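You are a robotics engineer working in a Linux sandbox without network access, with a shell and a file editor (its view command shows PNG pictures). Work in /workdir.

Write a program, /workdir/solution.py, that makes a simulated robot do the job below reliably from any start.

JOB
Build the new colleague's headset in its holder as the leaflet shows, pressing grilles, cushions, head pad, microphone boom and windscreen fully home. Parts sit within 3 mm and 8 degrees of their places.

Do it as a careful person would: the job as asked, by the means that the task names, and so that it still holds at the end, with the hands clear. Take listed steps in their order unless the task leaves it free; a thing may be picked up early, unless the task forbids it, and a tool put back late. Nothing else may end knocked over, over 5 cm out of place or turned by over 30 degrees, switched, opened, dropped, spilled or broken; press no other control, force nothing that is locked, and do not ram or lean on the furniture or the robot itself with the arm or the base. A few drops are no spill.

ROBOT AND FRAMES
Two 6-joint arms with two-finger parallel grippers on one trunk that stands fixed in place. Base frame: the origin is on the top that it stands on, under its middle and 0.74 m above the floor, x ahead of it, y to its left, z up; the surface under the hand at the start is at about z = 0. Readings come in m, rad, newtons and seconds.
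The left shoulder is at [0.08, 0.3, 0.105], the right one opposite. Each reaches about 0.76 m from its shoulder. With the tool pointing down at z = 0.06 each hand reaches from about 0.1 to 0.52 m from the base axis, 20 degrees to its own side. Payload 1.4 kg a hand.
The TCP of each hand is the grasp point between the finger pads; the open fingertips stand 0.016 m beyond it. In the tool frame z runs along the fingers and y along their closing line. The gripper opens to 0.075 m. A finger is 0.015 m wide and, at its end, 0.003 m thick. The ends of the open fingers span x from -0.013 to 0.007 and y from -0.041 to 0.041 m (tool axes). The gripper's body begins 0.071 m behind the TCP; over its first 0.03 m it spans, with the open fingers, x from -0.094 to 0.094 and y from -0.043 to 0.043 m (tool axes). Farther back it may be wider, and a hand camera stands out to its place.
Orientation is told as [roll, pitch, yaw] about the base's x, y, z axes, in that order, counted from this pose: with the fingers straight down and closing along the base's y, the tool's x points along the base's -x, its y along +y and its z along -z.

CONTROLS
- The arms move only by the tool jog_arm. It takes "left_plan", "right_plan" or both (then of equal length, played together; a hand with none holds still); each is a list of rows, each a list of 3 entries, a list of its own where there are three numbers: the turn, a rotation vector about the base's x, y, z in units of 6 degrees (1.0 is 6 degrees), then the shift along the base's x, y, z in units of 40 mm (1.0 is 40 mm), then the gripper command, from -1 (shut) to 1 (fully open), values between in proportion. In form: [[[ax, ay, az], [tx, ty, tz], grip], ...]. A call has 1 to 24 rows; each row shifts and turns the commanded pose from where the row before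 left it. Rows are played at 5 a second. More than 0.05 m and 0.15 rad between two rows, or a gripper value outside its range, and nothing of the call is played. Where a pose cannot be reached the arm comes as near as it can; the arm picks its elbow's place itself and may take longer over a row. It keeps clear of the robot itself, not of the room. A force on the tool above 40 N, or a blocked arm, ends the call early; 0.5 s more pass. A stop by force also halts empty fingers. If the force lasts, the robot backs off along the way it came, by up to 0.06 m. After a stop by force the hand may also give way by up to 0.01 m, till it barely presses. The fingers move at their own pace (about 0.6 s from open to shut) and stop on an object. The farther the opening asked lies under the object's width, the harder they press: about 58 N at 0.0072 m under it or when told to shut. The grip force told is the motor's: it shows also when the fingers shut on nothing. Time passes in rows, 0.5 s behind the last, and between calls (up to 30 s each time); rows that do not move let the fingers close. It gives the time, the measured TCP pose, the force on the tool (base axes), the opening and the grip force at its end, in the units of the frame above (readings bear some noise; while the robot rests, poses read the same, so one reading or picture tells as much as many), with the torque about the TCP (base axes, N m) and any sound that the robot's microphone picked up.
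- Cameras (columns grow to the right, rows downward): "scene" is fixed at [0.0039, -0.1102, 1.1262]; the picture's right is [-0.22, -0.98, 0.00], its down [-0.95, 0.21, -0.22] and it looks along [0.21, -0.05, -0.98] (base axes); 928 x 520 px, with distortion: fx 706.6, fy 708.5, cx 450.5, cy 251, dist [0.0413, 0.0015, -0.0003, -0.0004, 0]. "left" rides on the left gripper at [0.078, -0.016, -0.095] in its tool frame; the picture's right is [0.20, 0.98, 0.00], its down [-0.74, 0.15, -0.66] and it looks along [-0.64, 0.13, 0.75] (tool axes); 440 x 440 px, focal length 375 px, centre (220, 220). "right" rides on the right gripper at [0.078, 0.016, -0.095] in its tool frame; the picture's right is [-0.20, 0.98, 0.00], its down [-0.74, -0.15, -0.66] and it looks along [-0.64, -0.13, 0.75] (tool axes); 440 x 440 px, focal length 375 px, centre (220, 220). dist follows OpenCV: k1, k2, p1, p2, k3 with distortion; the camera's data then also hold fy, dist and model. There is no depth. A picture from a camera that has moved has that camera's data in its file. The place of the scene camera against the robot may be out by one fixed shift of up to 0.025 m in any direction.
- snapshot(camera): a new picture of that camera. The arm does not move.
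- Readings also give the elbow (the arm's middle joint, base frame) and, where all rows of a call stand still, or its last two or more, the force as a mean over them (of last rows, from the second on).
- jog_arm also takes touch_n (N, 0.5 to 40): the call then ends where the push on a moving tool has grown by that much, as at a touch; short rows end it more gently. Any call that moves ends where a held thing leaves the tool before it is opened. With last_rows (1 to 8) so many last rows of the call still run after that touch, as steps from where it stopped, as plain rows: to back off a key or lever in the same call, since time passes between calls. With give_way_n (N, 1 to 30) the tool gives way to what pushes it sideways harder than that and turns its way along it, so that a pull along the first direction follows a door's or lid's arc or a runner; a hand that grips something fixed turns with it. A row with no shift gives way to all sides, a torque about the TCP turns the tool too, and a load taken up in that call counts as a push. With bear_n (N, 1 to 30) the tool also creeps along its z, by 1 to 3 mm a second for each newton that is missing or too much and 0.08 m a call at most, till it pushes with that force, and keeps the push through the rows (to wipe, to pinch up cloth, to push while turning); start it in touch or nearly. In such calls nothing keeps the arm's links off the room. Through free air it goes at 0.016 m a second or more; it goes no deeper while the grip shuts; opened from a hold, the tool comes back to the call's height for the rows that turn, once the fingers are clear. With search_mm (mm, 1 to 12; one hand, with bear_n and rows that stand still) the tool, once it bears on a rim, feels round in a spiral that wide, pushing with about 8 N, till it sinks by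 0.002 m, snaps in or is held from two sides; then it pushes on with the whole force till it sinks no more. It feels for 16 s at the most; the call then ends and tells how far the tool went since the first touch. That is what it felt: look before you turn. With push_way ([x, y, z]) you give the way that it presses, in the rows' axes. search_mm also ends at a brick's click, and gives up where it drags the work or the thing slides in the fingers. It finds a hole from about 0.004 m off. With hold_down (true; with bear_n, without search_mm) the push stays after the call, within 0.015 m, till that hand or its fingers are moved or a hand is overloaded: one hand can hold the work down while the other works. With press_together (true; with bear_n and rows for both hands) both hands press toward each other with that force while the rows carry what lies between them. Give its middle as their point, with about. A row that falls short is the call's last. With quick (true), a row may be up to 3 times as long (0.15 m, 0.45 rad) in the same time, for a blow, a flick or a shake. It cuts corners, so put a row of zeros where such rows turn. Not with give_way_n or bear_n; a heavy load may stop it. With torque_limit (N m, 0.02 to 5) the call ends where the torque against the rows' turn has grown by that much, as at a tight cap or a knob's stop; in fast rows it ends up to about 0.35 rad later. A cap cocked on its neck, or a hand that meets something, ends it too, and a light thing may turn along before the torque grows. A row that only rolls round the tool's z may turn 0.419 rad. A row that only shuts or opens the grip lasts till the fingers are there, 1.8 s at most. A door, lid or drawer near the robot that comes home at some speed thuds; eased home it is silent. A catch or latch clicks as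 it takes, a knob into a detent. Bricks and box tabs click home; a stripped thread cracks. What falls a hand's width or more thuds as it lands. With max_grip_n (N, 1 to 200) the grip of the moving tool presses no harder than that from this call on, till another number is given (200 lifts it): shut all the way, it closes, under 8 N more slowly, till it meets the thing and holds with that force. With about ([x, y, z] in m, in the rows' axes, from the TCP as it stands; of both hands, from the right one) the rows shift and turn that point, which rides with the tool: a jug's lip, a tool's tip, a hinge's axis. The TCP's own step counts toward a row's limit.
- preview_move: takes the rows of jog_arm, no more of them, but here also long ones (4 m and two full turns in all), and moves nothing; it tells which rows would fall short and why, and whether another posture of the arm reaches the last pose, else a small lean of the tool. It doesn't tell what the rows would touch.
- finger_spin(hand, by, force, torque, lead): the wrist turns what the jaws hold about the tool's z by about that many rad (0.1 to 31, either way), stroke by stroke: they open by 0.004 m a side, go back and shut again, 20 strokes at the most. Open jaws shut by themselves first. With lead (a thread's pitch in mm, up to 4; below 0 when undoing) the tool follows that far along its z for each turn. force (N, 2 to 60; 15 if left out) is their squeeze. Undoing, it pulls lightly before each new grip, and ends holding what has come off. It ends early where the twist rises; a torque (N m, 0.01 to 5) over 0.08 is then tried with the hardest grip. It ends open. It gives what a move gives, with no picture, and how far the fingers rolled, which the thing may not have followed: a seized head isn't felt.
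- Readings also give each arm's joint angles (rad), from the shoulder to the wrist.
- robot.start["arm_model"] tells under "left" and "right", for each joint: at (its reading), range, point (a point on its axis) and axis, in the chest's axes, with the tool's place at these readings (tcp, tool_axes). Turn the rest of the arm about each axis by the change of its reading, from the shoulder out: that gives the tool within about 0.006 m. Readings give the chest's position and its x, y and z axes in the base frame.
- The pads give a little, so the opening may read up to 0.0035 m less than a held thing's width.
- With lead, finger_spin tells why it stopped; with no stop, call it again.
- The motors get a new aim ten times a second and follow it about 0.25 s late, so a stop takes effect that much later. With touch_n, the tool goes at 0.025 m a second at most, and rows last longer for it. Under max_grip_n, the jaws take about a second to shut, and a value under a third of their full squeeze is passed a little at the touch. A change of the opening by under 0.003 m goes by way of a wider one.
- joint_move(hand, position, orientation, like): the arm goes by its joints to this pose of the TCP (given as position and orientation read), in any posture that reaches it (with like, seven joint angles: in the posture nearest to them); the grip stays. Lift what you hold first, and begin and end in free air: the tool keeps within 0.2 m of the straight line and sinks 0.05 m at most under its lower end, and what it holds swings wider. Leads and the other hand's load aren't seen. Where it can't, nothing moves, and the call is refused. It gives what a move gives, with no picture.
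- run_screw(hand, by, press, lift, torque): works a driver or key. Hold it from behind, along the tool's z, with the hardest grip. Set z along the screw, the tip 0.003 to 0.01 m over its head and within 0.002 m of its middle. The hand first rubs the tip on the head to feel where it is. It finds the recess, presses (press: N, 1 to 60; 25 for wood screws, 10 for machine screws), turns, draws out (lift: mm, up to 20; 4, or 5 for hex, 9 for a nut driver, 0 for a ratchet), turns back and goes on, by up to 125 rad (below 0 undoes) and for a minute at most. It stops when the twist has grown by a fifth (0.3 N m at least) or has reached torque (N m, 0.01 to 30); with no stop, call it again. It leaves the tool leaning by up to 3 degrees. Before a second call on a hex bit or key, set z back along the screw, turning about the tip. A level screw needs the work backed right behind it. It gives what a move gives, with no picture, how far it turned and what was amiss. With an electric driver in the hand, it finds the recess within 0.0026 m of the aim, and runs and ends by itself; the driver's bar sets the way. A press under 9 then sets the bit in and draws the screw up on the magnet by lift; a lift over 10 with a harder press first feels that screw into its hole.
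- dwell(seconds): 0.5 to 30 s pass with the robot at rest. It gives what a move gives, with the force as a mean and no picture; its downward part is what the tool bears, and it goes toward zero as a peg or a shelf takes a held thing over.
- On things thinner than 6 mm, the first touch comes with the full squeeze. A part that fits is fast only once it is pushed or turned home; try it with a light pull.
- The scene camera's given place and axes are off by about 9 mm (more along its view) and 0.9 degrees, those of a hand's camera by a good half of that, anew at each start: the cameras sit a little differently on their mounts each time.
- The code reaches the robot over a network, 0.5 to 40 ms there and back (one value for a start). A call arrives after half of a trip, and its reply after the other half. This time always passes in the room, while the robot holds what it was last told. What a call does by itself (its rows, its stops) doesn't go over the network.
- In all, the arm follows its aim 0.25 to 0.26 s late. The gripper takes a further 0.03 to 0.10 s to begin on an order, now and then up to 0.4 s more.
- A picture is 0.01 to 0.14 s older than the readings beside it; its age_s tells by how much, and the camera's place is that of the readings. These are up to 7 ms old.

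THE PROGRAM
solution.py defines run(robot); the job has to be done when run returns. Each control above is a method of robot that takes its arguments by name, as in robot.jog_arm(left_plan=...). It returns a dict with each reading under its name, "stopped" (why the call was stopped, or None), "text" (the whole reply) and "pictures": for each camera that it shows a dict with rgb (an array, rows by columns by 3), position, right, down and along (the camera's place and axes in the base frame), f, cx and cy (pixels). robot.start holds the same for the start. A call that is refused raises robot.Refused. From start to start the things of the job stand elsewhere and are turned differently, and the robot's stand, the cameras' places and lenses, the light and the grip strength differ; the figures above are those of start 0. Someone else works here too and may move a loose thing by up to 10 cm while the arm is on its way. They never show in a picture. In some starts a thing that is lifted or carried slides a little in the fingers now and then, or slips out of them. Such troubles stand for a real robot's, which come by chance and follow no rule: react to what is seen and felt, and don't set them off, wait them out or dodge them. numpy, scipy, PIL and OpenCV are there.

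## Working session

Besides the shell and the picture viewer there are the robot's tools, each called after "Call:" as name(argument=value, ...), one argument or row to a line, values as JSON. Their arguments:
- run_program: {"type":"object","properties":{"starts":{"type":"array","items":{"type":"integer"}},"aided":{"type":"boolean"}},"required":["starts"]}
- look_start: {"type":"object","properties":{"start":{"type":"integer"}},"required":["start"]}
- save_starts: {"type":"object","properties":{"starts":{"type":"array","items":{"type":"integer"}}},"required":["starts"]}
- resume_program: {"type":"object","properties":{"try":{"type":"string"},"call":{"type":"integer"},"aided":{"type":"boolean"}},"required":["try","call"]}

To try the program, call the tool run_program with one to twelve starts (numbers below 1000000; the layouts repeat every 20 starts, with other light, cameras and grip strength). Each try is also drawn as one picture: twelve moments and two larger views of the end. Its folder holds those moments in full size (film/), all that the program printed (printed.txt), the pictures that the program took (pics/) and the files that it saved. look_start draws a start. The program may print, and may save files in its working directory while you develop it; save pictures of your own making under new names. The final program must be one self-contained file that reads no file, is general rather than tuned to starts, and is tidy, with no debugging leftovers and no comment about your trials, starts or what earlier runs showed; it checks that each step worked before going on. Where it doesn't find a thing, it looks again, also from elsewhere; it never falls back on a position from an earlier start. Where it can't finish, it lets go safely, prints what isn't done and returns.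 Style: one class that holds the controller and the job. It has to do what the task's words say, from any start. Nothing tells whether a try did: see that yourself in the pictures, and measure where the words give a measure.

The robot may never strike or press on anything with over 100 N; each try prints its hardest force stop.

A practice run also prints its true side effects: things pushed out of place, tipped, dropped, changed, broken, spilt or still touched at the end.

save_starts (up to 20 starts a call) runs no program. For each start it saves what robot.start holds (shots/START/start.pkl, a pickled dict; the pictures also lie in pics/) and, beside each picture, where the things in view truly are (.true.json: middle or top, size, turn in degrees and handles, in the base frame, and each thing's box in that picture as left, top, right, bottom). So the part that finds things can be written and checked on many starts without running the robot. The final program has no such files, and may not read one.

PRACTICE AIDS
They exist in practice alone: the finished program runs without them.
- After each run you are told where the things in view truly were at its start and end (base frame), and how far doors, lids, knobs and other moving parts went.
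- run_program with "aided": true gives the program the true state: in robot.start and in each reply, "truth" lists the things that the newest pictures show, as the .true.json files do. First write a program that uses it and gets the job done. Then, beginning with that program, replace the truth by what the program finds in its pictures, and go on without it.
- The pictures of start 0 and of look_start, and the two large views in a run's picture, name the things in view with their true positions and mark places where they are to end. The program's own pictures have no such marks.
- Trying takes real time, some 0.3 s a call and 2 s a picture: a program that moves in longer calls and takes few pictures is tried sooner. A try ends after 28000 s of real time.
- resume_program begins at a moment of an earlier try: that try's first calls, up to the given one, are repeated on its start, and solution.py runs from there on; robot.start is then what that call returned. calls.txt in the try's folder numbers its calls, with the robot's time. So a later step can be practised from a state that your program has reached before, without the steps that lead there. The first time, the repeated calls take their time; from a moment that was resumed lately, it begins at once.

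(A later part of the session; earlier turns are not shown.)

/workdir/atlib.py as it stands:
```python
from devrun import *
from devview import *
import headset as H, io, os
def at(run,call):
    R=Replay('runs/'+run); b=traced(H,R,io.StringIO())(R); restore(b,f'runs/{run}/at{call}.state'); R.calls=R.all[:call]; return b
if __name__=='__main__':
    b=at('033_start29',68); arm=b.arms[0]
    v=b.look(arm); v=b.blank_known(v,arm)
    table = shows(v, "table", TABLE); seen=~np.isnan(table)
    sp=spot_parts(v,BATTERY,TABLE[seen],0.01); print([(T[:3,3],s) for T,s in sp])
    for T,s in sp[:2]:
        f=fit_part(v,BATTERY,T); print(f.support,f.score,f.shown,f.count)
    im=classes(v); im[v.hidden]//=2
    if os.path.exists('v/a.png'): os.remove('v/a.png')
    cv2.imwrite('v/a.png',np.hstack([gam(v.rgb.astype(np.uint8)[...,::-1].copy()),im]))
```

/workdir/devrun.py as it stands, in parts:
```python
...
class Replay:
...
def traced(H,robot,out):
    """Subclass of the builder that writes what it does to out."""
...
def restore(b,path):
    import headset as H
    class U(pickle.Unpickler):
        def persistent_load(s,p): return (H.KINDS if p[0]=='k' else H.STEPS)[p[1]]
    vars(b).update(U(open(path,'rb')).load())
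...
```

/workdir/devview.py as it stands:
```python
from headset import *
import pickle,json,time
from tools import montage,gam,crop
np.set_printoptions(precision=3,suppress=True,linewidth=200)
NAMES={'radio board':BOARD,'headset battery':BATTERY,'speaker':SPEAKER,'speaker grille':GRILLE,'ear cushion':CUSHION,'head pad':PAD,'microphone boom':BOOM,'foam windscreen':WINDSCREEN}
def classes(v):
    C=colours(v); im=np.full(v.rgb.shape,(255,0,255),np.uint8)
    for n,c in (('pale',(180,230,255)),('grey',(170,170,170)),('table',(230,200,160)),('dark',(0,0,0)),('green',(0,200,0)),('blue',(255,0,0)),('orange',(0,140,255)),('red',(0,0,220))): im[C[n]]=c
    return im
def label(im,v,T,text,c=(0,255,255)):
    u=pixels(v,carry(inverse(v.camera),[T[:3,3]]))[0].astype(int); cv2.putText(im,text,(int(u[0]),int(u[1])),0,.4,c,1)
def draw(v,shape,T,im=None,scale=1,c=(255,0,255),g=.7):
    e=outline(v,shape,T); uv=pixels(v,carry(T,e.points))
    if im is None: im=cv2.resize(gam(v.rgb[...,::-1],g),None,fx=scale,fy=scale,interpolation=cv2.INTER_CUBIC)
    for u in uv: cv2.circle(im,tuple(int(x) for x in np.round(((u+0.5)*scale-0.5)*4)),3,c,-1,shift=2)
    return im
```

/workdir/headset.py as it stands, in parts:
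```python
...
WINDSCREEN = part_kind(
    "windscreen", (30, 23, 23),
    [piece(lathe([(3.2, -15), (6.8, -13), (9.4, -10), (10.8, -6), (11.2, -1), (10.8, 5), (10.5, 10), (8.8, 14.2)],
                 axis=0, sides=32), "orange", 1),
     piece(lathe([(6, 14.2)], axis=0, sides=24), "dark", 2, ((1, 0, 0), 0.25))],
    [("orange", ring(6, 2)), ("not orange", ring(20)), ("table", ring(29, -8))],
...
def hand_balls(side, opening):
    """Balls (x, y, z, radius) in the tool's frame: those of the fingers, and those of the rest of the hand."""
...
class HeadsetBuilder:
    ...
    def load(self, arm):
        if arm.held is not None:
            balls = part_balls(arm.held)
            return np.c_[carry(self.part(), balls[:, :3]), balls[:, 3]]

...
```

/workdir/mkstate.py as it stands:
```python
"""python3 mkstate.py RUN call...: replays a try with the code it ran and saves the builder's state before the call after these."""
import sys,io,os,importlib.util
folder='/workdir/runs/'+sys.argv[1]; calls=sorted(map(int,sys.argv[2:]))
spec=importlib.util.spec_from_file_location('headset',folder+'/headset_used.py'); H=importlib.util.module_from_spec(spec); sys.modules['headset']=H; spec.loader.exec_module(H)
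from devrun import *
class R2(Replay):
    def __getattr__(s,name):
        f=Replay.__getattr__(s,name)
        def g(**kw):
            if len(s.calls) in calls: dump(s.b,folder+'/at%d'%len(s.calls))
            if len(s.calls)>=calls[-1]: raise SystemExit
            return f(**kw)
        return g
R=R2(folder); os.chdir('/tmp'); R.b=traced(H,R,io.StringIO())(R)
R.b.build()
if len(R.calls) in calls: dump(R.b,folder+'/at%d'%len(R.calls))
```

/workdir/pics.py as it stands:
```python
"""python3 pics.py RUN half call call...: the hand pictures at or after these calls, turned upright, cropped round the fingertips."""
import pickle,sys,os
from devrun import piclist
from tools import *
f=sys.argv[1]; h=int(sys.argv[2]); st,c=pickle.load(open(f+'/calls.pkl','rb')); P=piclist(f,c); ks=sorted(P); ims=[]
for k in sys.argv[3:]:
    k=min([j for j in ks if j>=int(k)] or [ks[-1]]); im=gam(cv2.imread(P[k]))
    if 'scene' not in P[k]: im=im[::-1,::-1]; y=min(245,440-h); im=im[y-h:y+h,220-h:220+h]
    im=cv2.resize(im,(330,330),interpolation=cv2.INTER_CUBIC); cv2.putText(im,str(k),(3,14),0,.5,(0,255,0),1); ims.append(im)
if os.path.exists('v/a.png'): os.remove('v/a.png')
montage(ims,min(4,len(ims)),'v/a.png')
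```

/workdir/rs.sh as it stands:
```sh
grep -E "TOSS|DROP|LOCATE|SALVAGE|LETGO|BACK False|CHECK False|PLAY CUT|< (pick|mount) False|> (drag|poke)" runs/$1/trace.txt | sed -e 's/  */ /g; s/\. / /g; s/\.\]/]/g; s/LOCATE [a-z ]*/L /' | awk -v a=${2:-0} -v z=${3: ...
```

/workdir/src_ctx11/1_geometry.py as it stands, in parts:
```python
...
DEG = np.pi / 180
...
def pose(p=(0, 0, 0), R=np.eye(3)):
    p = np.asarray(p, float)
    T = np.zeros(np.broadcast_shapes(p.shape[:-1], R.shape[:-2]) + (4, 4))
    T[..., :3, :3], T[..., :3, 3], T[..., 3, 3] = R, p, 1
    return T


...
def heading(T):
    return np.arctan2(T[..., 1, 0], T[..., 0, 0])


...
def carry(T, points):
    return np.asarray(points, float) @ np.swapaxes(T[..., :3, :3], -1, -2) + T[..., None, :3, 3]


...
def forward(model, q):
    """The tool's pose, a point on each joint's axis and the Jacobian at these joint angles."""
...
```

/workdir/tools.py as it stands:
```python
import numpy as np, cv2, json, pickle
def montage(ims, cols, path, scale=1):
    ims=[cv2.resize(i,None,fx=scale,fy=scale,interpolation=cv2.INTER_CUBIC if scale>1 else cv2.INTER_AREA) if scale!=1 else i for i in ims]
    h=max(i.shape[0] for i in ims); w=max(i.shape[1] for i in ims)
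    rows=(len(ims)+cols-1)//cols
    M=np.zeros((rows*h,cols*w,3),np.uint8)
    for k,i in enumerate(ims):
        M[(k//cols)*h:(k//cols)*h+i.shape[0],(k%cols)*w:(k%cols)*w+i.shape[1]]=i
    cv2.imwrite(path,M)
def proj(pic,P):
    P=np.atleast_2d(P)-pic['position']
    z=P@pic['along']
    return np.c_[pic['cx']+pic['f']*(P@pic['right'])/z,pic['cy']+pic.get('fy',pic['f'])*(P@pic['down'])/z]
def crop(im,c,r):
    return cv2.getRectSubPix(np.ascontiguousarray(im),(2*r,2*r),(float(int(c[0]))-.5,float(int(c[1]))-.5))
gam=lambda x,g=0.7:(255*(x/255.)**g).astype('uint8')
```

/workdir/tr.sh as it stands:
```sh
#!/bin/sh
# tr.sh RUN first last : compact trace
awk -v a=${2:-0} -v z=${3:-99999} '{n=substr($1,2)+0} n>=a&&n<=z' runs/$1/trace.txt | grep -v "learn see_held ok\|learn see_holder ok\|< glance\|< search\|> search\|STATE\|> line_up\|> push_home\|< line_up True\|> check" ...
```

Call:
run_program(
  starts=[55,54,60,61,62,64,66,67,68,70,71,73],
)

```text
start 55: the program ran to its end; ended at 884 s after 789 calls; force stops 0; side effects: none; picture: runs/047_start55/film.png
truly, at the start (base frame, m): radio board middle [0.423, -0.006, 0.006], turned 64.0 degrees; headset battery middle [0.209, -0.384, 0.006], turned 75.0 degrees; speaker middle [0.264, -0.027, 0.006], turned -60.0 degrees; speaker middle [0.261, -0.481, 0.006], turned 149.0 degrees; speaker grille middle [0.168, -0.008, 0.005], turned -71.0 degrees; ear cushion middle [0.469, 0.169, 0.013], turned 4.0 degrees; speaker grille middle [0.328, -0.688, 0.005], turned -48.0 degrees; ear cushion middle [0.394, -0.451, 0.013], turned -56.0 degrees; head pad middle [0.318, -0.566, 0.012], turned -120.0 degrees; microphone boom middle [0.344, 0.11, 0.006], turned 25.0 degrees; foam windscreen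 middle [0.457, -0.575, 0.011], turned -27.0 degrees; headset frame middle [0.334, -0.2, 0.041], turned -90.0 degrees
truly, at the end (base frame, m): speaker grille middle [0.281, -0.15, 0.055], turned -81.0 degrees; ear cushion middle [0.28, -0.25, 0.057], turned 12.0 degrees; speaker grille middle [0.28, -0.25, 0.055], turned -70.0 degrees; ear cushion middle [0.281, -0.15, 0.057], turned -74.0 degrees; microphone boom middle [0.183, -0.148, 0.036], turned -92.0 degrees; foam windscreen middle [0.122, -0.147, 0.036], turned -92.0 degrees; headset frame middle [0.335, -0.201, 0.041], turned -91.0 degrees
cpu 77

start 54: the program ran to its end; ended at 827 s after 693 calls; force stops 0; side effects: none; picture: runs/047_start54/film.png
truly, at the start (base frame, m): radio board middle [0.117, 0.016, 0.006], turned 38.0 degrees; headset battery middle [0.176, -0.152, 0.006], turned -87.0 degrees; speaker middle [0.088, -0.053, 0.006], turned 51.0 degrees; speaker grille middle [0.233, 0.213, 0.005], turned 12.0 degrees; ear cushion middle [0.164, 0.133, 0.013], turned 56.0 degrees; speaker grille middle [0.425, -0.243, 0.005], turned 60.0 degrees; ear cushion middle [0.482, -0.155, 0.013], turned 180.0 degrees; head pad middle [0.134, -0.124, 0.012], turned -148.0 degrees; microphone boom middle [0.058, 0.132, 0.006], turned 56.0 degrees; foam windscreen middle [0.536, -0.381, 0.011], turned 82.0 degrees; headset frame middle [0.307, -0.046, 0.041], turned -45.0 degrees; leaflet middle [0.536, 0.066, 0.133], turned -47.0 degrees
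truly, at the end (base frame, m): speaker grille middle [0.234, -0.049, 0.055], turned -106.0 degrees; ear cushion middle [0.305, -0.119, 0.057], turned 88.0 degrees; speaker grille middle [0.305, -0.119, 0.055], turned 105.0 degrees; ear cushion middle [0.234, -0.049, 0.057], turned -94.0 degrees; head pad middle [0.374, 0.02, 0.044], turned -46.0 degrees; microphone boom middle [0.165, -0.118, 0.037], turned -45.0 degrees; foam windscreen middle [0.123, -0.162, 0.038], turned -44.0 degrees
cpu 69

start 60: the program ran to its end; ended at 938 s after 720 calls; force stops 0; side effects: none; picture: runs/047_start60/film.png
truly, at the start (base frame, m): radio board middle [0.294, 0.209, 0.006], turned 70.0 degrees; headset battery middle [0.373, -0.406, 0.006], turned 91.0 degrees; speaker middle [0.373, 0.339, 0.006], turned 99.0 degrees; speaker middle [0.272, -0.261, 0.006], turned 34.0 degrees; speaker grille middle [0.101, 0.068, 0.005], turned 65.0 degrees; ear cushion middle [0.139, 0.199, 0.013], turned -45.0 degrees; speaker grille middle [0.243, -0.574, 0.005], turned -105.0 degrees; ear cushion middle [0.135, -0.112, 0.013], turned -117.0 degrees; head pad middle [0.168, -0.237, 0.012], turned -25.0 degrees; microphone boom middle [0.302, 0.12, 0.006], turned 36.0 degrees; foam windscreen middle [0.467, -0.447, 0.011], turned 38.0 degrees; headset frame middle [0.334, -0.1, 0.041], turned -90.0 degrees; leaflet middle [0.567, -0.124, 0.133], turned -88.0 degrees
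truly, at the end (base frame, m): speaker grille middle [0.28, -0.15, 0.055], turned 79.0 degrees; ear cushion middle [0.28, -0.15, 0.057], turned 28.0 degrees; speaker grille middle [0.281, -0.05, 0.055], turned -31.0 degrees; ear cushion middle [0.281, -0.05, 0.057], turned -60.0 degrees; head pad middle [0.428, -0.102, 0.044], turned -91.0 degrees; microphone boom middle [0.184, -0.049, 0.038], turned -91.0 degrees; foam windscreen middle [0.123, -0.048, 0.038], turned -91.0 degrees; headset frame middle [0.335, -0.101, 0.041], turned -91.0 degrees
cpu 77

start 61: the program ran to its end; ended at 732 s after 598 calls; force stops 0; side effects: none; picture: runs/047_start61/film.png
truly, at the start (base frame, m): radio board middle [0.369, 0.24, 0.006], turned -172.0 degrees; headset battery middle [0.117, -0.436, 0.006], turned -67.0 degrees; speaker middle [0.105, -0.049, 0.006], turned -25.0 degrees; speaker middle [0.382, -0.357, 0.006], turned -172.0 degrees; speaker grille middle [0.326, 0.024, 0.005], turned 168.0 degrees; ear cushion middle [0.534, 0.11, 0.013], turned 172.0 degrees; speaker grille middle [0.181, -0.111, 0.005], turned -117.0 degrees; ear cushion middle [0.555, -0.494, 0.013], turned -7.0 degrees; head pad middle [0.214, -0.294, 0.012], turned 150.0 degrees; microphone boom middle [0.269, 0.148, 0.006], turned -2.0 degrees; foam windscreen middle [0.239, -0.469, 0.011], turned -7.0 degrees; headset frame middle [0.334, -0.15, 0.041], turned -90.0 degrees; leaflet middle [0.573, -0.183, 0.133], turned -88.0 degrees
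truly, at the end (base frame, m): speaker grille middle [0.281, -0.1, 0.055], turned -150.0 degrees; ear cushion middle [0.281, -0.1, 0.057], turned 102.0 degrees; head pad middle [0.429, -0.15, 0.044], turned -90.0 degrees; microphone boom middle [0.184, -0.099, 0.036], turned -91.0 degrees; foam windscreen middle [0.123, -0.099, 0.035], turned -91.0 degrees; headset frame middle [0.335, -0.15, 0.041], turned -90.0 degrees
cpu 44

start 62: the program ran to its end; ended at 707 s after 605 calls; force stops 0; side effects: none; picture: runs/047_start62/film.png
truly, at the start (base frame, m): radio board middle [0.455, 0.187, 0.006], turned -35.0 degrees; headset battery middle [0.392, -0.28, 0.006], turned 0.0 degrees; speaker middle [0.31, 0.039, 0.006], turned 45.0 degrees; speaker middle [0.083, -0.499, 0.006], turned -40.0 degrees; speaker grille middle [0.44, 0.078, 0.005], turned -23.0 degrees; ear cushion middle [0.181, 0.213, 0.013], turned 101.0 degrees; speaker grille middle [0.159, -0.099, 0.005], turned 78.0 degrees; ear cushion middle [0.314, -0.351, 0.013], turned -40.0 degrees; head pad middle [0.262, -0.572, 0.012], turned -179.0 degrees; microphone boom middle [0.291, 0.22, 0.006], turned 26.0 degrees; foam windscreen middle [0.411, -0.539, 0.011], turned 0.0 degrees; leaflet middle [0.573, -0.284, 0.133], turned -91.0 degrees; headset frame middle [0.334, -0.15, 0.041], turned -90.0 degrees
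truly, at the end (base frame, m): speaker grille middle [0.281, -0.1, 0.055], turned -51.0 degrees; ear cushion middle [0.281, -0.2, 0.057], turned -34.0 degrees; speaker grille middle [0.281, -0.2, 0.055], turned 40.0 degrees; ear cushion middle [0.281, -0.1, 0.057], turned 11.0 degrees; head pad middle [0.429, -0.15, 0.044], turned -90.0 degrees; microphone boom middle [0.184, -0.1, 0.037], turned -90.0 degrees; foam windscreen middle [0.123, -0.1, 0.036], turned -90.0 degrees; headset frame middle [0.335, -0.15, 0.041], turned -90.0 degrees
cpu 39

start 64: the program ran to its end; ended at 777 s after 622 calls; force stops 0; side effects: none; picture: runs/047_start64/film.png
truly, at the start (base frame, m): radio board middle [0.117, 0.174, 0.006], turned -33.0 degrees; headset battery middle [0.133, -0.356, 0.006], turned 68.0 degrees; speaker middle [0.214, 0.065, 0.006], turned -63.0 degrees; speaker middle [0.248, -0.306, 0.006], turned 33.0 degrees; speaker grille middle [0.353, 0.169, 0.005], turned -104.0 degrees; ear cushion middle [0.1, -0.012, 0.013], turned 13.0 degrees; speaker grille middle [0.177, -0.182, 0.005], turned 36.0 degrees; ear cushion middle [0.284, -0.51, 0.013], turned 104.0 degrees; head pad middle [0.401, -0.375, 0.012], turned 122.0 degrees; microphone boom middle [0.296, 0.275, 0.006], turned -32.0 degrees; foam windscreen middle [0.253, -0.439, 0.011], turned 3.0 degrees; headset frame middle [0.334, -0.1, 0.041], turned -90.0 degrees; leaflet middle [0.589, -0.1, 0.133], turned -90.0 degrees
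truly, at the end (base frame, m): speaker grille middle [0.281, -0.05, 0.055], turned -100.0 degrees; ear cushion middle [0.281, -0.15, 0.057], turned -36.0 degrees; speaker grille middle [0.281, -0.15, 0.055], turned 0.0 degrees; ear cushion middle [0.281, -0.05, 0.057], turned -164.0 degrees; head pad middle [0.429, -0.1, 0.044], turned -90.0 degrees; microphone boom middle [0.183, -0.051, 0.037], turned -89.0 degrees; foam windscreen middle [0.122, -0.053, 0.036], turned -89.0 degrees; headset frame middle [0.335, -0.1, 0.041], turned -90.0 degrees
cpu 66

start 66: the program ran to its end; ended at 875 s after 735 calls; force stops 0; side effects: none; picture: runs/047_start66/film.png
truly, at the start (base frame, m): radio board middle [0.13, 0.085, 0.006], turned 103.0 degrees; headset battery middle [0.257, -0.301, 0.006], turned 36.0 degrees; speaker middle [0.105, -0.012, 0.006], turned 19.0 degrees; speaker middle [0.511, -0.257, 0.006], turned -102.0 degrees; speaker grille middle [0.237, -0.207, 0.005], turned 173.0 degrees; ear cushion middle [0.253, -0.007, 0.013], turned 115.0 degrees; speaker grille middle [0.328, -0.429, 0.005], turned 121.0 degrees; ear cushion middle [0.448, -0.31, 0.013], turned -86.0 degrees; head pad middle [0.654, -0.499, 0.012], turned -139.0 degrees; microphone boom middle [0.252, 0.233, 0.006], turned 50.0 degrees; foam windscreen middle [0.65, -0.407, 0.011], turned 43.0 degrees; leaflet middle [0.529, 0.063, 0.133], turned -42.0 degrees; headset frame middle [0.378, -0.117, 0.041], turned -45.0 degrees
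truly, at the end (base frame, m): speaker grille middle [0.305, -0.119, 0.055], turned -145.0 degrees; ear cushion middle [0.375, -0.19, 0.057], turned 77.0 degrees; speaker grille middle [0.375, -0.19, 0.055], turned 165.0 degrees; ear cushion middle [0.305, -0.119, 0.057], turned -108.0 degrees; head pad middle [0.445, -0.051, 0.044], turned -46.0 degrees; microphone boom middle [0.235, -0.188, 0.037], turned -45.0 degrees; foam windscreen middle [0.192, -0.231, 0.038], turned -46.0 degrees; headset frame middle [0.379, -0.117, 0.041], turned -45.0 degrees
cpu 79

start 67: the program ran to its end; ended at 756 s after 645 calls; force stops 0; side effects: none; picture: runs/047_start67/film.png
truly, at the start (base frame, m): radio board middle [0.117, -0.179, 0.006], turned -170.0 degrees; headset battery middle [0.539, -0.532, 0.006], turned 63.0 degrees; speaker middle [0.136, 0.036, 0.006], turned 83.0 degrees; speaker middle [0.581, -0.193, 0.006], turned 90.0 degrees; speaker grille middle [0.099, 0.155, 0.005], turned -122.0 degrees; ear cushion middle [0.248, 0.035, 0.013], turned 75.0 degrees; speaker grille middle [0.449, -0.418, 0.005], turned -156.0 degrees; ear cushion middle [0.457, -0.283, 0.013], turned -120.0 degrees; head pad middle [0.41, -0.333, 0.012], turned -32.0 degrees; microphone boom middle [0.273, 0.214, 0.006], turned 11.0 degrees; foam windscreen middle [0.575, -0.411, 0.011], turned 81.0 degrees; headset frame middle [0.378, -0.117, 0.041], turned -45.0 degrees; leaflet middle [0.558, 0.063, 0.133], turned -45.0 degrees
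truly, at the end (base frame, m): speaker grille middle [0.305, -0.12, 0.055], turned -26.0 degrees; ear cushion middle [0.375, -0.191, 0.057], turned 69.0 degrees; speaker grille middle [0.375, -0.191, 0.055], turned -95.0 degrees; ear cushion middle [0.305, -0.12, 0.057], turned -63.0 degrees; head pad middle [0.445, -0.051, 0.044], turned -45.0 degrees; microphone boom middle [0.235, -0.188, 0.038], turned -45.0 degrees; foam windscreen middle [0.192, -0.231, 0.038], turned -46.0 degrees; headset frame middle [0.379, -0.117, 0.041], turned -45.0 degrees
cpu 71

start 68: the program ran to its end; ended at 772 s after 648 calls; force stops 0; side effects: none; picture: runs/047_start68/film.png
truly, at the start (base frame, m): radio board middle [0.305, 0.019, 0.006], turned -103.0 degrees; headset battery middle [0.379, -0.53, 0.006], turned 116.0 degrees; speaker middle [0.017, 0.108, 0.006], turned -12.0 degrees; speaker middle [0.475, -0.317, 0.006], turned 113.0 degrees; speaker grille middle [0.195, -0.03, 0.005], turned 68.0 degrees; ear cushion middle [0.215, 0.07, 0.013], turned 27.0 degrees; speaker grille middle [0.346, -0.417, 0.005], turned -73.0 degrees; ear cushion middle [0.715, -0.195, 0.013], turned 102.0 degrees; head pad middle [0.544, -0.348, 0.012], turned 139.0 degrees; microphone boom middle [0.186, 0.206, 0.006], turned 31.0 degrees; foam windscreen middle [0.665, -0.284, 0.011], turned 22.0 degrees; headset frame middle [0.378, -0.117, 0.041], turned -45.0 degrees; leaflet middle [0.558, 0.063, 0.133], turned -45.0 degrees
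truly, at the end (base frame, m): speaker grille middle [0.305, -0.119, 0.055], turned 34.0 degrees; ear cushion middle [0.375, -0.191, 0.057], turned 14.0 degrees; speaker grille middle [0.375, -0.191, 0.055], turned -26.0 degrees; ear cushion middle [0.305, -0.119, 0.057], turned -170.0 degrees; head pad middle [0.445, -0.052, 0.044], turned -46.0 degrees; microphone boom middle [0.235, -0.188, 0.038], turned -45.0 degrees; foam windscreen middle [0.191, -0.23, 0.038], turned -46.0 degrees; headset frame middle [0.379, -0.117, 0.041], turned -46.0 degrees
cpu 69

start 70: the program ran to its end; ended at 877 s after 724 calls; force stops 0; side effects: none; picture: runs/047_start70/film.png
truly, at the start (base frame, m): radio board middle [0.242, 0.011, 0.006], turned 138.0 degrees; headset battery middle [0.183, -0.41, 0.006], turned 93.0 degrees; speaker middle [0.385, 0.117, 0.006], turned 131.0 degrees; speaker middle [0.159, -0.266, 0.006], turned 141.0 degrees; speaker grille middle [0.14, 0.214, 0.005], turned -69.0 degrees; ear cushion middle [0.483, 0.177, 0.013], turned 140.0 degrees; speaker grille middle [0.135, -0.161, 0.005], turned -65.0 degrees; head pad middle [0.084, -0.466, 0.012], turned 132.0 degrees; microphone boom middle [0.276, 0.138, 0.006], turned 10.0 degrees; foam windscreen middle [0.302, -0.466, 0.011], turned 32.0 degrees; leaflet middle [0.523, -0.147, 0.133], turned -94.0 degrees; headset frame middle [0.284, -0.15, 0.041], turned -90.0 degrees
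truly, at the end (base frame, m): speaker grille middle [0.229, -0.2, 0.055], turned 9.0 degrees; ear cushion middle [0.229, -0.2, 0.057], turned -167.0 degrees; speaker grille middle [0.231, -0.1, 0.055], turned -41.0 degrees; ear cushion middle [0.231, -0.1, 0.057], turned -127.0 degrees; head pad middle [0.377, -0.154, 0.044], turned -92.0 degrees; microphone boom middle [0.134, -0.097, 0.037], turned -93.0 degrees; foam windscreen middle [0.073, -0.094, 0.036], turned -92.0 degrees; headset frame middle [0.284, -0.151, 0.041], turned -92.0 degrees
cpu 63

start 71: the program ran to its end; ended at 607 s after 540 calls; force stops 0; side effects: none; picture: runs/047_start71/film.png
truly, at the start (base frame, m): radio board middle [0.151, -0.116, 0.006], turned -143.0 degrees; headset battery middle [0.188, -0.3, 0.006], turned 131.0 degrees; speaker middle [0.303, -0.037, 0.006], turned 48.0 degrees; speaker middle [0.355, -0.425, 0.006], turned 65.0 degrees; speaker grille middle [0.25, 0.177, 0.005], turned 153.0 degrees; ear cushion middle [0.113, 0.09, 0.013], turned 57.0 degrees; speaker grille middle [0.164, -0.593, 0.005], turned -121.0 degrees; ear cushion middle [0.237, -0.38, 0.013], turned -47.0 degrees; head pad middle [0.267, -0.49, 0.012], turned 121.0 degrees; microphone boom middle [0.327, 0.165, 0.006], turned 9.0 degrees; foam windscreen middle [0.51, -0.503, 0.011], turned 29.0 degrees
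truly, at the end (base frame, m): speaker grille middle [0.28, -0.15, 0.055], turned -141.0 degrees; ear cushion middle [0.28, -0.15, 0.057], turned 82.0 degrees; speaker grille middle [0.279, -0.25, 0.055], turned -110.0 degrees; ear cushion middle [0.279, -0.25, 0.057], turned -36.0 degrees; head pad middle [0.427, -0.203, 0.044], turned -90.0 degrees; microphone boom middle [0.183, -0.15, 0.037], turned -90.0 degrees; foam windscreen middle [0.122, -0.149, 0.037], turned -90.0 degrees; headset frame middle [0.334, -0.201, 0.041], turned -91.0 degrees
cpu 42

start 73: the program ran to its end; ended at 1115 s after 1071 calls; force stops 0; side effects: none; picture: runs/047_start73/film.png
truly, at the start (base frame, m): radio board middle [0.123, 0.167, 0.006], turned 170.0 degrees; headset battery middle [0.29, -0.277, 0.006], turned 115.0 degrees; speaker middle [0.232, -0.185, 0.006], turned -106.0 degrees; speaker middle [0.49, -0.293, 0.006], turned -8.0 degrees; speaker grille middle [0.104, -0.091, 0.005], turned 126.0 degrees; ear cushion middle [0.261, 0.023, 0.013], turned -79.0 degrees; speaker grille middle [0.379, -0.416, 0.005], turned -8.0 degrees; head pad middle [0.552, -0.432, 0.012], turned 134.0 degrees; microphone boom middle [0.086, 0.09, 0.006], turned 58.0 degrees; foam windscreen middle [0.676, -0.285, 0.011], turned 84.0 degrees; headset frame middle [0.378, -0.117, 0.041], turned -45.0 degrees; leaflet middle [0.489, 0.102, 0.133], turned -45.0 degrees
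truly, at the end (base frame, m): speaker grille middle [0.375, -0.191, 0.055], turned 24.0 degrees; ear cushion middle [0.305, -0.12, 0.057], turned -44.0 degrees; speaker grille middle [0.305, -0.12, 0.055], turned 44.0 degrees; ear cushion middle [0.375, -0.191, 0.057], turned -133.0 degrees; head pad middle [0.445, -0.052, 0.044], turned -46.0 degrees; microphone boom middle [0.235, -0.188, 0.038], turned -35.0 degrees; foam windscreen middle [0.676, -0.285, 0.011], turned 84.0 degrees; headset frame middle [0.379, -0.117, 0.041], turned -46.0 degrees
Stopped: the windscreen doesn't get into its place. Not mounted: windscreen
cpu 365
```

```bash
cd /workdir; grep -n "carry_out windscreen" runs/047_start73/trace.txt; ./tr.sh 047_start73 740 1071 | grep -v "work True\|press\|FEEL" | cut -c1-140 | awk '/carry_out windscreen/{f=1} f' | head -70; for s in 55 54 60 61 62 64 66 67 68 70 71 73; do echo "$s snaps $(grep -c 'HEARD.*snap' runs/047_start$s/trace.txt) pops $(grep -c 'HEARD.*pop' runs/047_start$s/trace.txt) $(sh rs.sh 047_start$s | cut -d' ' -f2-4 | sort | uniq -c | tr -s ' ' | tr '\n' ';' | cut -c1-200)"; done
```

```text
658:[668] > carry_out windscreen
55 snaps 7 pops 0  1 < pick False; 1 CHECK False windscreen; 1 DROP battery stopped; 1 L 0.035 3; 1 L 0.13 3; 1 LETGO slant 0;
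54 snaps 7 pops 0  3 < pick False; 1 > drag speaker; 2 LETGO slant 0; 1 LETGO slant 1; 5 PLAY CUT None;
60 snaps 7 pops 0  1 LETGO slant 0; 1 PLAY CUT None;
61 snaps 7 pops 0  1 < mount False; 3 LETGO slant 0;
62 snaps 9 pops 2  1 < pick False; 2 > poke cushion; 2 > poke grille;
64 snaps 7 pops 0  1 < mount False; 1 > drag battery; 1 CHECK False windscreen; 1 LETGO slant 0; 1 LETGO slant 1; 1 PLAY CUT None;
66 snaps 7 pops 0  1 > drag head; 1 > drag windscreen; 1 DROP head pad; 1 DROP speaker stopped; 2 L 0.035 3; 3 L 0.13 3; 2 LETGO slant 0;
67 snaps 7 pops 1  2 < pick False; 1 > drag battery; 2 LETGO slant 0;
68 snaps 7 pops 0  1 < pick False; 7 > drag cushion; 1 > drag microphone; 1 > drag windscreen; 2 LETGO slant 0;
70 snaps 7 pops 0  2 < mount False; 3 < pick False; 4 LETGO slant 0; 4 PLAY CUT None;
71 snaps 7 pops 0  1 > drag windscreen;
73 snaps 6 pops 0  2 < mount False; 50 > drag windscreen; 4 LETGO slant 0;
```

```bash
cd /workdir && grep -n HEARD runs/047_start67/trace.txt | tr -s ' '; awk '{n=substr($1,2)+0} n>=668' runs/047_start73/trace.txt | tr -s ' ' | cut -c1-120 | head -50; python3 pics.py runs/047_start73 220 675 685 693 701
```

```text
310:[283] HEARD snap
361:[334] HEARD snap
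396:[370] HEARD pop
406:[374] HEARD snap, snap
452:[416] HEARD snap
499:[454] HEARD snap
594:[533] HEARD snap
670:[636] HEARD snap
[668] learn see_holder ok sup 0.64 n 245 surp 11 [-0.1 3.7 2.1 -0.5 7.1 -3.7]
[668] CHECK True microphone boom 0.59 [-0. -0.7 0. ]
[668] < mount True
[668] < carry_out None
[668] > carry_out windscreen
[668] > drag windscreen
[672] REFUSED [0] 2 uld fall short: row 24 (row 24: the arm would meet the robot's body; short by 0.008 m and 0.017 rad;
[673] REFUSED [1] 3 uld fall short: row 24 (row 24: the arm would meet the robot's body; short by 0.009 m and 0.017 rad;
[674] REFUSED [1] 3 uld fall short: row 24 (row 24: the arm would meet the robot's body; short by 0.007 m and 0.017 rad;
[675] REFUSED [1] 3 uld fall short: row 24 (row 24: the arm would meet the robot's body; short by 0.008 m and 0.017 rad;
[676] REFUSED [0] 2 uld fall short: row 24 (row 24: the arm would meet the robot's body; short by 0.008 m and 0.017 rad;
[677] REFUSED [1] 3 uld fall short: row 24 (row 24: the arm would meet the robot's body; short by 0.007 m and 0.017 rad;
[678] REFUSED [1] 3 uld fall short: row 24 (row 24: the arm would meet the robot's body; short by 0.009 m and 0.017 rad;
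[679] REFUSED [1] 3 , 19, 20, 21, 22, 23, 24 (row 15: the arm would meet the robot's body; short by 0.003 m and 0.0 rad;
[679] < drag None
[679] > drag windscreen
[680] REFUSED [0] 2 uld fall short: row 24 (row 24: the arm would meet the robot's body; short by 0.009 m and 0.017 rad;
[681] REFUSED [1] 3 , 19, 20, 21, 22, 23, 24 (row 15: the arm would meet the robot's body; short by 0.005 m and 0.0 rad;
[682] REFUSED [1] 3 ould fall short: row 24 (row 24: the arm would meet the robot's body; short by 0.01 m and 0.017 rad;
[683] REFUSED [1] 3 uld fall short: row 24 (row 24: the arm would meet the robot's body; short by 0.009 m and 0.017 rad;
[684] REFUSED [0] 2 uld fall short: row 24 (row 24: the arm would meet the robot's body; short by 0.009 m and 0.017 rad;
[685] REFUSED [1] 3 , 19, 20, 21, 22, 23, 24 (row 15: the arm would meet the robot's body; short by 0.005 m and 0.0 rad;
[686] REFUSED [1] 3 ould fall short: row 24 (row 24: the arm would meet the robot's body; short by 0.01 m and 0.017 rad;
[687] REFUSED [1] 3 uld fall short: row 24 (row 24: the arm would meet the robot's body; short by 0.008 m and 0.017 rad;
[687] < drag None
[687] > drag windscreen
[688] REFUSED [1] 3 ould fall short: row 24 (row 24: the arm would meet the robot's body; short by 0.019 m and 0.14 rad;
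[689] REFUSED [1] 3 uld fall short: row 24 (row 24: the arm would meet the robot's body; short by 0.023 m and 0.227 rad;
[690] REFUSED [1] 3 uld fall short: row 24 (row 24: the arm would meet the robot's body; short by 0.021 m and 0.122 rad;
[691] REFUSED [1] 3 ould fall short: row 24 (row 24: the arm would meet the robot's body; short by 0.019 m and 0.14 rad;
[692] REFUSED [1] 3 ould fall short: row 24 (row 24: the arm would meet the robot's body; short by 0.02 m and 0.209 rad;
[693] REFUSED [1] 3 fall short: row 23, 24 (row 23: the arm would meet the robot's body; short by 0.005 m and 0.035 rad;
[694] REFUSED [1] 3 fall short: row 23, 24 (row 23: the arm would meet the robot's body; short by 0.005 m and 0.035 rad;
[695] REFUSED [1] 3 ould fall short: row 24 (row 24: the arm would meet the robot's body; short by 0.02 m and 0.209 rad;
[695] < drag None
[695] > drag windscreen
[696] REFUSED [0] 2 uld fall short: row 24 (row 24: the arm would meet the robot's body; short by 0.006 m and 0.017 rad;
[697] REFUSED [1] 3 uld fall short: row 24 (row 24: the arm would meet the robot's body; short by 0.007 m and 0.017 rad;
[698] REFUSED [1] 3 uld fall short: row 24 (row 24: the arm would meet the robot's body; short by 0.009 m and 0.017 rad;
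[699] REFUSED [1] 3 uld fall short: row 24 (row 24: the arm would meet the robot's body; short by 0.014 m and 0.017 rad;
[700] REFUSED [0] 2 uld fall short: row 24 (row 24: the arm would meet the robot's body; short by 0.006 m and 0.017 rad;
[701] REFUSED [1] 3 uld fall short: row 24 (row 24: the arm would meet the robot's body; short by 0.008 m and 0.017 rad;
[702] REFUSED [1] 3 uld fall short: row 24 (row 24: the arm would meet the robot's body; short by 0.009 m and 0.017 rad;
[703] REFUSED [1] 3 uld fall short: row 24 (row 24: the arm would meet the robot's body; short by 0.008 m and 0.017 rad;
[703] < drag None
[703] > drag windscreen
[704] REFUSED [0] 2 uld fall short: row 24 (row 24: the arm would meet the robot's body; short by 0.009 m and 0.017 rad;
[705] REFUSED [1] 3 ould fall short: row 24 (row 24: the arm would meet the robot's body; short by 0.01 m and 0.017 rad;
[706] REFUSED [0] 3 , 19, 20, 21, 22, 23, 24 (row 12: the arm would meet the robot's body; short by 0.005 m and 0.0 rad;
[707] REFUSED [1] 3 ould fall short: row 24 (row 24: the arm would meet the robot's body; short by 0.01 m and 0.017 rad;
```

View /workdir/v/a.png

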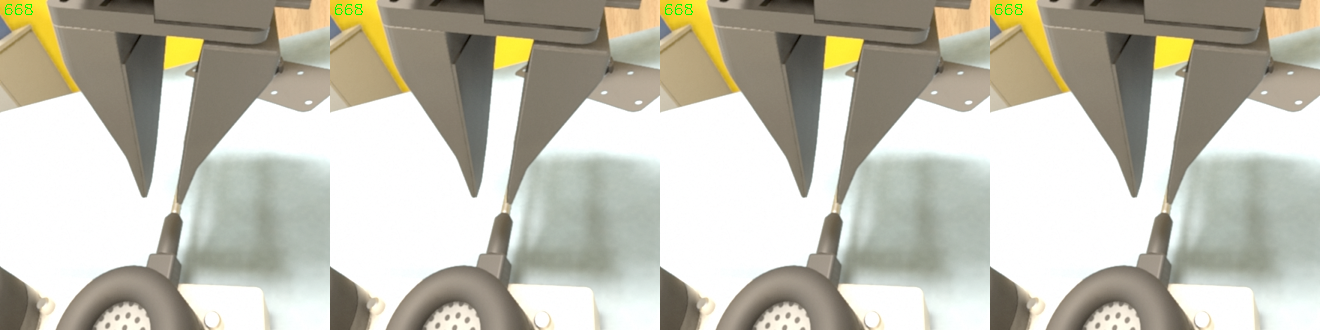

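```bash
cd /workdir && python3 - <<'E'
import pickle
st,c=pickle.load(open('runs/047_start73/calls.pkl','rb'))
for i in range(664,673):
    n,k,r=c[i]; print(i+1,n,list(k),r.get('text','')[:400] if n=='preview_move' else ([(a,b) for a,b in r.items() if 'reach' in a], r.get('right_joint angles'), r.get('right_position'),r.get('left_joint angles'), r.get('left_position')))
print([ (i+1,c[i][0],list(c[i][1])) for i in range(672,len(c)) if c[i][0]!='preview_move'])
E
awk '{n=substr($1,2)+0} n>=668' runs/047_start73/trace.txt | grep -o "(row [0-9]*: [a-z' ]*" | sed 's/row [0-9]*//' | sort | uniq -c; time python3 mkstate.py 047_start73 668 1060
```

```text
665 jog_arm ['left_plan'] ([], [-0.99, -0.456, 0.0, 1.901, 1.253, 1.578, 0.014], [0.1709, -0.47, 0.1966], [1.285, 0.675, 0.0, 1.229, 0.89, 1.693, -1.1], [0.2576, -0.1599, 0.0605])
666 snapshot ['camera'] ([], None, None, None, None)
667 jog_arm ['left_plan'] ([], [-0.99, -0.456, 0.0, 1.901, 1.253, 1.578, 0.014], [0.1709, -0.47, 0.1966], [1.299, 0.618, 0.0, 1.196, 0.972, 1.695, -1.091], [0.2487, -0.1541, 0.0929])
668 snapshot ['camera'] ([], None, None, None, None)
669 preview_move ['left_plan'] every row is in reach
670 jog_arm ['left_plan'] ([], [-0.99, -0.456, 0.0, 1.901, 1.253, 1.578, 0.014], [0.1709, -0.47, 0.1966], [-0.08, -0.447, 0.0, 1.878, 1.475, 1.712, -0.424], [0.2124, 0.3538, 0.1976])
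671 jog_arm ['left_plan'] ([], [-0.99, -0.456, 0.0, 1.901, 1.253, 1.578, 0.014], [0.1709, -0.47, 0.1966], [-0.995, -0.447, 0.0, 1.888, 1.264, 1.58, 0.009], [0.1698, 0.4705, 0.1981])
672 preview_move ['right_plan'] right hand would fall short: row 24 (row 24: the arm would meet the robot's body; short by 0.008 m and 0.017 rad; no clear posture reaches the last pose from here)
673 preview_move ['right_plan'] right hand would fall short: row 24 (row 24: the arm would meet the robot's body; short by 0.009 m and 0.017 rad; no clear posture reaches the last pose from here)
[]
    400 (: the arm would meet the robot's body
state /workdir/runs/047_start73/at668 at call 668
state /workdir/runs/047_start73/at1060 at call 1060
real	5m55.373s
user	5m57.671s
sys	0m1.871s
```

```bash
cd /workdir && cat > t.py <<'E'
from atlib import *
b=at('047_start73',1060); arm=b.arms[1]
print(arm.model.limits.T)
print([(p.kind.name,p.pose[:2,3].round(3),round(heading(p.pose)/DEG),round(float(p.score),2),p.sure) for p in b.loose])
for q in arm.barred:
    T=forward(arm.model,q).tool; print(q,T[:3,3],'tilt %.0f'%(np.arccos(-T[2,2])/DEG),'cam z %.3f'%(T@arm.eye)[2,3],'low %.3f'%(carry(T,hand_balls(1,0)[1][:,:3])[:,2]-hand_balls(1,0)[1][:,3]).min())
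E
python3 t.py | head -40; sed -n 60,126p src/1_geometry.py
```

```text
[[-2.583 -1.536  0.035 -1.536  0.035 -2.059]
 [ 3.019  2.059  3.054  1.536  3.107  2.059]]
[('windscreen', array([0.083, 0.215]), -2, 0.37, np.True_), ('grille', array([ 0.051, -0.242]), 0, 0.95, False), ('microphone boom', array([ 0.084, -0.375]), -53, 0.77, False), ('grille', array([ 0.08 , -0.396]), 0, 0.67, False), ('head pad', array([ 0.58 , -0.445]), 140, 0.64, False), ('cushion', array([ 0.068, -0.384]), 0, 0.51, False), ('windscreen', array([ 0.16 , -0.432]), 0, 0.5, False), ('microphone boom', array([ 0.099, -0.269]), -86, 0.67, np.False_), ('windscreen', array([ 0.678, -0.273]), 158, 1.0, np.False_), ('radio board', array([ 0.692, -0.283]), 1, 0.99, np.False_), ('microphone boom', array([ 0.705, -0.285]), 154, 0.66, np.False_), ('microphone boom', array([ 0.075, -0.252]), 40, 0.79, False)]
[1.268 0.78  1.189 0.799 0.923 0.622] [0.091 0.205 0.062] tilt 42 cam z 0.145 low 0.079
[1.285 0.613 1.494 0.504 1.055 0.914] [0.091 0.203 0.06 ] tilt 41 cam z 0.144 low 0.078
[1.323 0.702 1.249 0.797 1.18  0.887] [0.09  0.205 0.062] tilt 31 cam z 0.154 low 0.092
[1.26  0.577 1.637 0.293 0.969 0.949] [0.091 0.203 0.058] tilt 48 cam z 0.135 low 0.068
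[1.231 0.564 1.795 0.001 0.864 1.02 ] [0.092 0.202 0.056] tilt 57 cam z 0.122 low 0.054
[1.22  0.728 1.415 0.491 0.735 0.68 ] [0.093 0.204 0.059] tilt 54 cam z 0.130 low 0.061
[1.206 0.982 0.966 0.954 0.561 0.314] [0.095 0.206 0.061] tilt 59 cam z 0.126 low 0.056
[1.197 0.72  1.527 0.283 0.631 0.746] [0.094 0.203 0.057] tilt 61 cam z 0.119 low 0.050
[ 1.223  0.568  1.841 -0.104  0.832  1.051] [0.093 0.202 0.055] tilt 60 cam z 0.117 low 0.049
[1.351 0.585 1.452 0.629 1.312 1.157] [0.089 0.204 0.061] tilt 31 cam z 0.153 low 0.092
[1.323 0.702 1.249 0.797 1.18  0.887] [0.09  0.205 0.062] tilt 31 cam z 0.154 low 0.092
[1.351 0.457 1.762 0.258 1.304 1.273] [0.085 0.202 0.058] tilt 41 cam z 0.142 low 0.078
[1.239 0.743 1.327 0.624 0.813 0.649] [0.092 0.204 0.06 ] tilt 49 cam z 0.137 low 0.069
[1.197 0.978 1.008 0.898 0.509 0.324] [0.095 0.205 0.06 ] tilt 62 cam z 0.121 low 0.051
[1.417 0.394 1.863 0.185 1.521 1.522] [0.085 0.202 0.056] tilt 40 cam z 0.140 low 0.078
[1.337 0.424 1.91  0.025 1.261 1.295] [0.086 0.201 0.056] tilt 48 cam z 0.133 low 0.067
[1.259 0.866 1.029 0.941 0.887 0.51 ] [0.096 0.206 0.063] tilt 42 cam z 0.146 low 0.080
[1.285 0.613 1.494 0.504 1.055 0.914] [0.091 0.203 0.06 ] tilt 41 cam z 0.144 low 0.078
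[ 1.32   0.42   2.069 -0.288  1.21   1.333] [0.086 0.2   0.053] tilt 57 cam z 0.120 low 0.053
[1.197 0.72  1.527 0.283 0.631 0.746] [0.094 0.203 0.057] tilt 61 cam z 0.119 low 0.050
[1.243 0.565 1.729 0.134 0.909 0.985] [0.092 0.202 0.057] tilt 53 cam z 0.128 low 0.060
[1.196 1.171 0.626 1.237 0.49  0.151] [0.099 0.209 0.061] tilt 62 cam z 0.122 low 0.052
[ 1.415  0.362  2.01  -0.053  1.515  1.525] [0.085 0.202 0.054] tilt 47 cam z 0.131 low 0.067
[1.351 0.585 1.452 0.629 1.312 1.157] [0.089 0.204 0.061] tilt 31 cam z 0.153 low 0.092
[1.211 0.812 1.254 0.663 0.689 0.552] [0.097 0.205 0.06 ] tilt 54 cam z 0.131 low 0.062
[ 1.246  0.519  1.938 -0.208  0.918  1.139] [0.088 0.199 0.054] tilt 60 cam z 0.117 low 0.048
[ 1.315  0.43   2.114 -0.397  1.195  1.349] [0.086 0.2   0.052] tilt 60 cam z 0.115 low 0.048
[1.351 0.457 1.762 0.258 1.304 1.273] [0.085 0.202 0.058] tilt 41 cam z 0.142 low 0.078
[1.187 0.8   1.365 0.478 0.577 0.608] [0.099 0.205 0.058] tilt 61 cam z 0.120 low 0.050
[1.259 0.866 1.029 0.941 0.887 0.51 ] [0.096 0.206 0.063] tilt 42 cam z 0.146 low 0.080
[1.196 1.171 0.626 1.237 0.49  0.151] [0.099 0.209 0.061] tilt 62 cam z 0.122 low 0.052
[1.206 0.647 1.672 0.119 0.693 0.863] [0.091 0.199 0.056] tilt 61 cam z 0.119 low 0.049
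[1.417 0.394 1.863 0.185 1.521 1.522] [0.085 0.202 0.056] tilt 40 cam z 0.140 low 0.078
[1.303 0.557 1.591 0.419 1.114 1.012] [0.087 0.201 0.059] tilt 41 cam z 0.143 low 0.078

def step_between(A, B):
    R = B[..., :3, :3] @ np.swapaxes(A[..., :3, :3], -1, -2)
    vector = Rotation.from_matrix(R.reshape(-1, 3, 3)).as_rotvec().reshape(R.shape[:-1])
    return np.concatenate([B[..., :3, 3] - A[..., :3, 3], vector], -1)


def upward(tools):
    """The steepest way in the fingers' plane, on which they pass what lies between them."""
    way = UP - tools[..., :3, 1] * tools[..., 2:3, 1]
    return way / np.linalg.norm(way, axis=-1, keepdims=True)


def distance(A, B):
    return np.linalg.norm(A[..., :3, 3] - B[..., :3, 3], axis=-1)


def spread(shift, angle):
    """The covariance of a nudge with these deviations along and about the three axes."""
    return np.diag(np.square(np.r_[np.broadcast_to(shift, 3), np.broadcast_to(angle, 3)]))


# ---------------------------------------------------------------- kinematics

JOINTS = [0, 1, 3, 4, 5, 6]
SHOULDER_OFFSET, WRIST_OFFSET, WRIST = 0.02, 0.0739, (-0.0441, 0.0, -0.1663)


def arm_model(given, chest):
    axis = np.array(given["axis"])[JOINTS]
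    return Record(at=np.array(given["at"])[JOINTS], limits=np.array(given["range"])[JOINTS],
                  point=np.array(given["point"])[JOINTS] + chest, axis=axis / np.linalg.norm(axis, axis=1)[:, None],
                  tool=pose(np.add(given["tcp"], chest), Rotation.from_matrix(given["tool_axes"]).as_matrix().T))


def forward(model, q):
    """The tool's pose, a point on each joint's axis and the Jacobian at these joint angles."""
    R, t, points, axes = np.eye(3), np.zeros(np.shape(q)[:-1] + (3,)), [], []
    for point, axis, angle in zip(model.point, model.axis, np.moveaxis(q - model.at, -1, 0)):
        K = np.cross(np.eye(3), axis)
        points.append(R @ point + t)
        R = R @ (np.eye(3) + np.multiply.outer(np.sin(angle), K) + np.multiply.outer(1 - np.cos(angle), K @ K))
        axes.append(R @ axis)
        t = points[-1] - R @ point
    tool, points, axes = pose(t, R) @ model.tool, np.stack(points, -2), np.stack(axes, -2)
    jacobian = np.concatenate([np.cross(axes, tool[..., None, :3, 3] - points), axes], -1)
    return Record(tool=tool, points=points, axes=axes, jacobian=np.swapaxes(jacobian, -1, -2))


def backward(model, T, offsets=0.0):
    """Joint readings for tool poses, and how far they stay from the joints' limits (below 0: out of reach)."""
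    upper, fore = np.diff(model.point[1:4], axis=0)
    crook = model.at[1] + model.at[2] - np.arctan2(np.hypot(*fore[:2]), fore[2])
    upper, fore = np.linalg.norm(upper), np.linalg.norm(fore)
    mirror = np.diag([1, np.sign(model.axis[0, 2]), 1, 1])
    T = mirror @ shifted(T, -np.r_[model.point[0, :2], model.point[1, 2]]) @ mirror
    x, y, z = np.moveaxis(carry(T, [WRIST])[..., 0, :], -1, 0)
    yaw = np.arctan2(y, x)
    R = spun(2, -yaw) @ T
    pitch = np.arctan2(R[..., 0, 2], R[..., 2, 2]) % (2 * np.pi)
    r, z = np.hypot(x, y) - SHOULDER_OFFSET - WRIST_OFFSET * np.sin(pitch), z - WRIST_OFFSET * np.cos(pitch)
    bend = np.arccos(np.clip((r * r + z * z - upper ** 2 - fore ** 2) / (2 * upper * fore), -1, 1))
    shoulder = np.arctan2(r, z) - np.arctan2(fore * np.sin(bend), upper + fore * np.cos(bend))
    q = np.stack([yaw, shoulder, bend + crook, pitch - shoulder - bend - crook,
                  np.arccos(np.clip(R[..., 1, 2], -1, 1)), np.arctan2(R[..., 1, 0], R[..., 1, 1])], -1) - offsets
    room = np.minimum(q - model.limits[:, 0], model.limits[:, 1] - q).min(-1)
    return q, np.minimum(room, (bend - 0.2) / 2)
```

```bash
cd /workdir && timeout 500 python3 why.py 047_start73 0.083 0.215 WINDSCREEN 0 670 | grep -v glance | grep fit
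```

```text
38 right d 0.18 [(array([0.07 , 0.212]), 0.21), (array([0.092, 0.228]), 0.19)] fit sup 0.45 score 0.32 shown 0.00 n 23odds 0.100
58 left d 0.17 [(array([0.064, 0.22 ]), 0.26), (array([0.11 , 0.171]), 0.17)] fit sup 0.05 score 0.03 shown 0.00 n 36odds 0.010
```

```bash
cd /workdir && cat > t.py <<'E'
import glob,pickle,re
from atlib import *
for f in sorted(glob.glob('runs/047_start73/s*_*.state'),key=lambda f:int(f.split('_')[-1][:-6])):
    R=Replay('runs/047_start73'); b=traced(H,R,io.StringIO())(R); restore(b,f)
    print(f.split('/')[-1],[(p.pose[:2,3].round(3),round(float(p.score),2),bool(p.sure)) for p in b.loose if p.kind is WINDSCREEN])
E
python3 t.py; ./tr.sh 047_start73 0 668 | grep -E "glance|> pick|> put|drag|inspect" | cut -c1-60 | tr '\n' ';'
```

```text
s0_102.state [(array([0.083, 0.215]), 0.37, True), (array([ 0.678, -0.273]), 1.0, False), (array([ 0.18 , -0.436]), 0.52, False)]
s1_139.state [(array([0.083, 0.215]), 0.37, True), (array([ 0.678, -0.273]), 1.0, False), (array([ 0.18 , -0.436]), 0.52, False)]
s2_176.state [(array([0.083, 0.215]), 0.37, True), (array([ 0.678, -0.273]), 1.0, False), (array([ 0.18 , -0.436]), 0.52, False)]
s3_210.state [(array([0.083, 0.215]), 0.37, True), (array([ 0.678, -0.273]), 1.0, False), (array([ 0.18 , -0.436]), 0.52, False)]
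s4_275.state [(array([0.083, 0.215]), 0.37, True), (array([ 0.16 , -0.432]), 0.5, False), (array([ 0.678, -0.273]), 1.0, False)]
s5_306.state [(array([0.083, 0.215]), 0.37, True), (array([ 0.16 , -0.432]), 0.5, False), (array([ 0.678, -0.273]), 1.0, False)]
s6_347.state [(array([0.083, 0.215]), 0.37, True), (array([ 0.16 , -0.432]), 0.5, False), (array([ 0.678, -0.273]), 1.0, False)]
s7_394.state [(array([0.083, 0.215]), 0.37, True), (array([ 0.16 , -0.432]), 0.5, False), (array([ 0.678, -0.273]), 1.0, False)]
s7_488.state [(array([0.083, 0.215]), 0.37, True), (array([ 0.16 , -0.432]), 0.5, False), (array([ 0.678, -0.273]), 1.0, False)]
s8_551.state [(array([0.083, 0.215]), 0.37, True), (array([ 0.16 , -0.432]), 0.5, False), (array([ 0.678, -0.273]), 1.0, False)]
s9_601.state [(array([0.083, 0.215]), 0.37, True), (array([ 0.16 , -0.432]), 0.5, False), (array([ 0.678, -0.273]), 1.0, False)]
s9_638.state [(array([0.083, 0.215]), 0.37, True), (array([ 0.16 , -0.432]), 0.5, False), (array([ 0.678, -0.273]), 1.0, False)]
glance [35];[38] > pick left radio board;[71] > put_down left;[79] > pick right radio board;[123] > pick right battery;[156] > pick right speaker;[196] > pick right speaker;glance [233] [240];glance [246] [252];[255] > pick right grille;glance [289];[292] > pick right grille;[329] > pick right cushion;glance [367] [370];[374] > pick right cushion;[453] > put_down right;[461] > inspect right;[466] < inspect None;[466] > pick right cushion;glance [505];[508] > pick right head pad;[528] > put_down right;[537] > pick right head pad;glance [577];[583] > pick left microphone boom;[602] > put_down left;[611] > inspect left;[615] < inspect None;[615] > pick left microphone boom;[668] > drag windscreen;
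```

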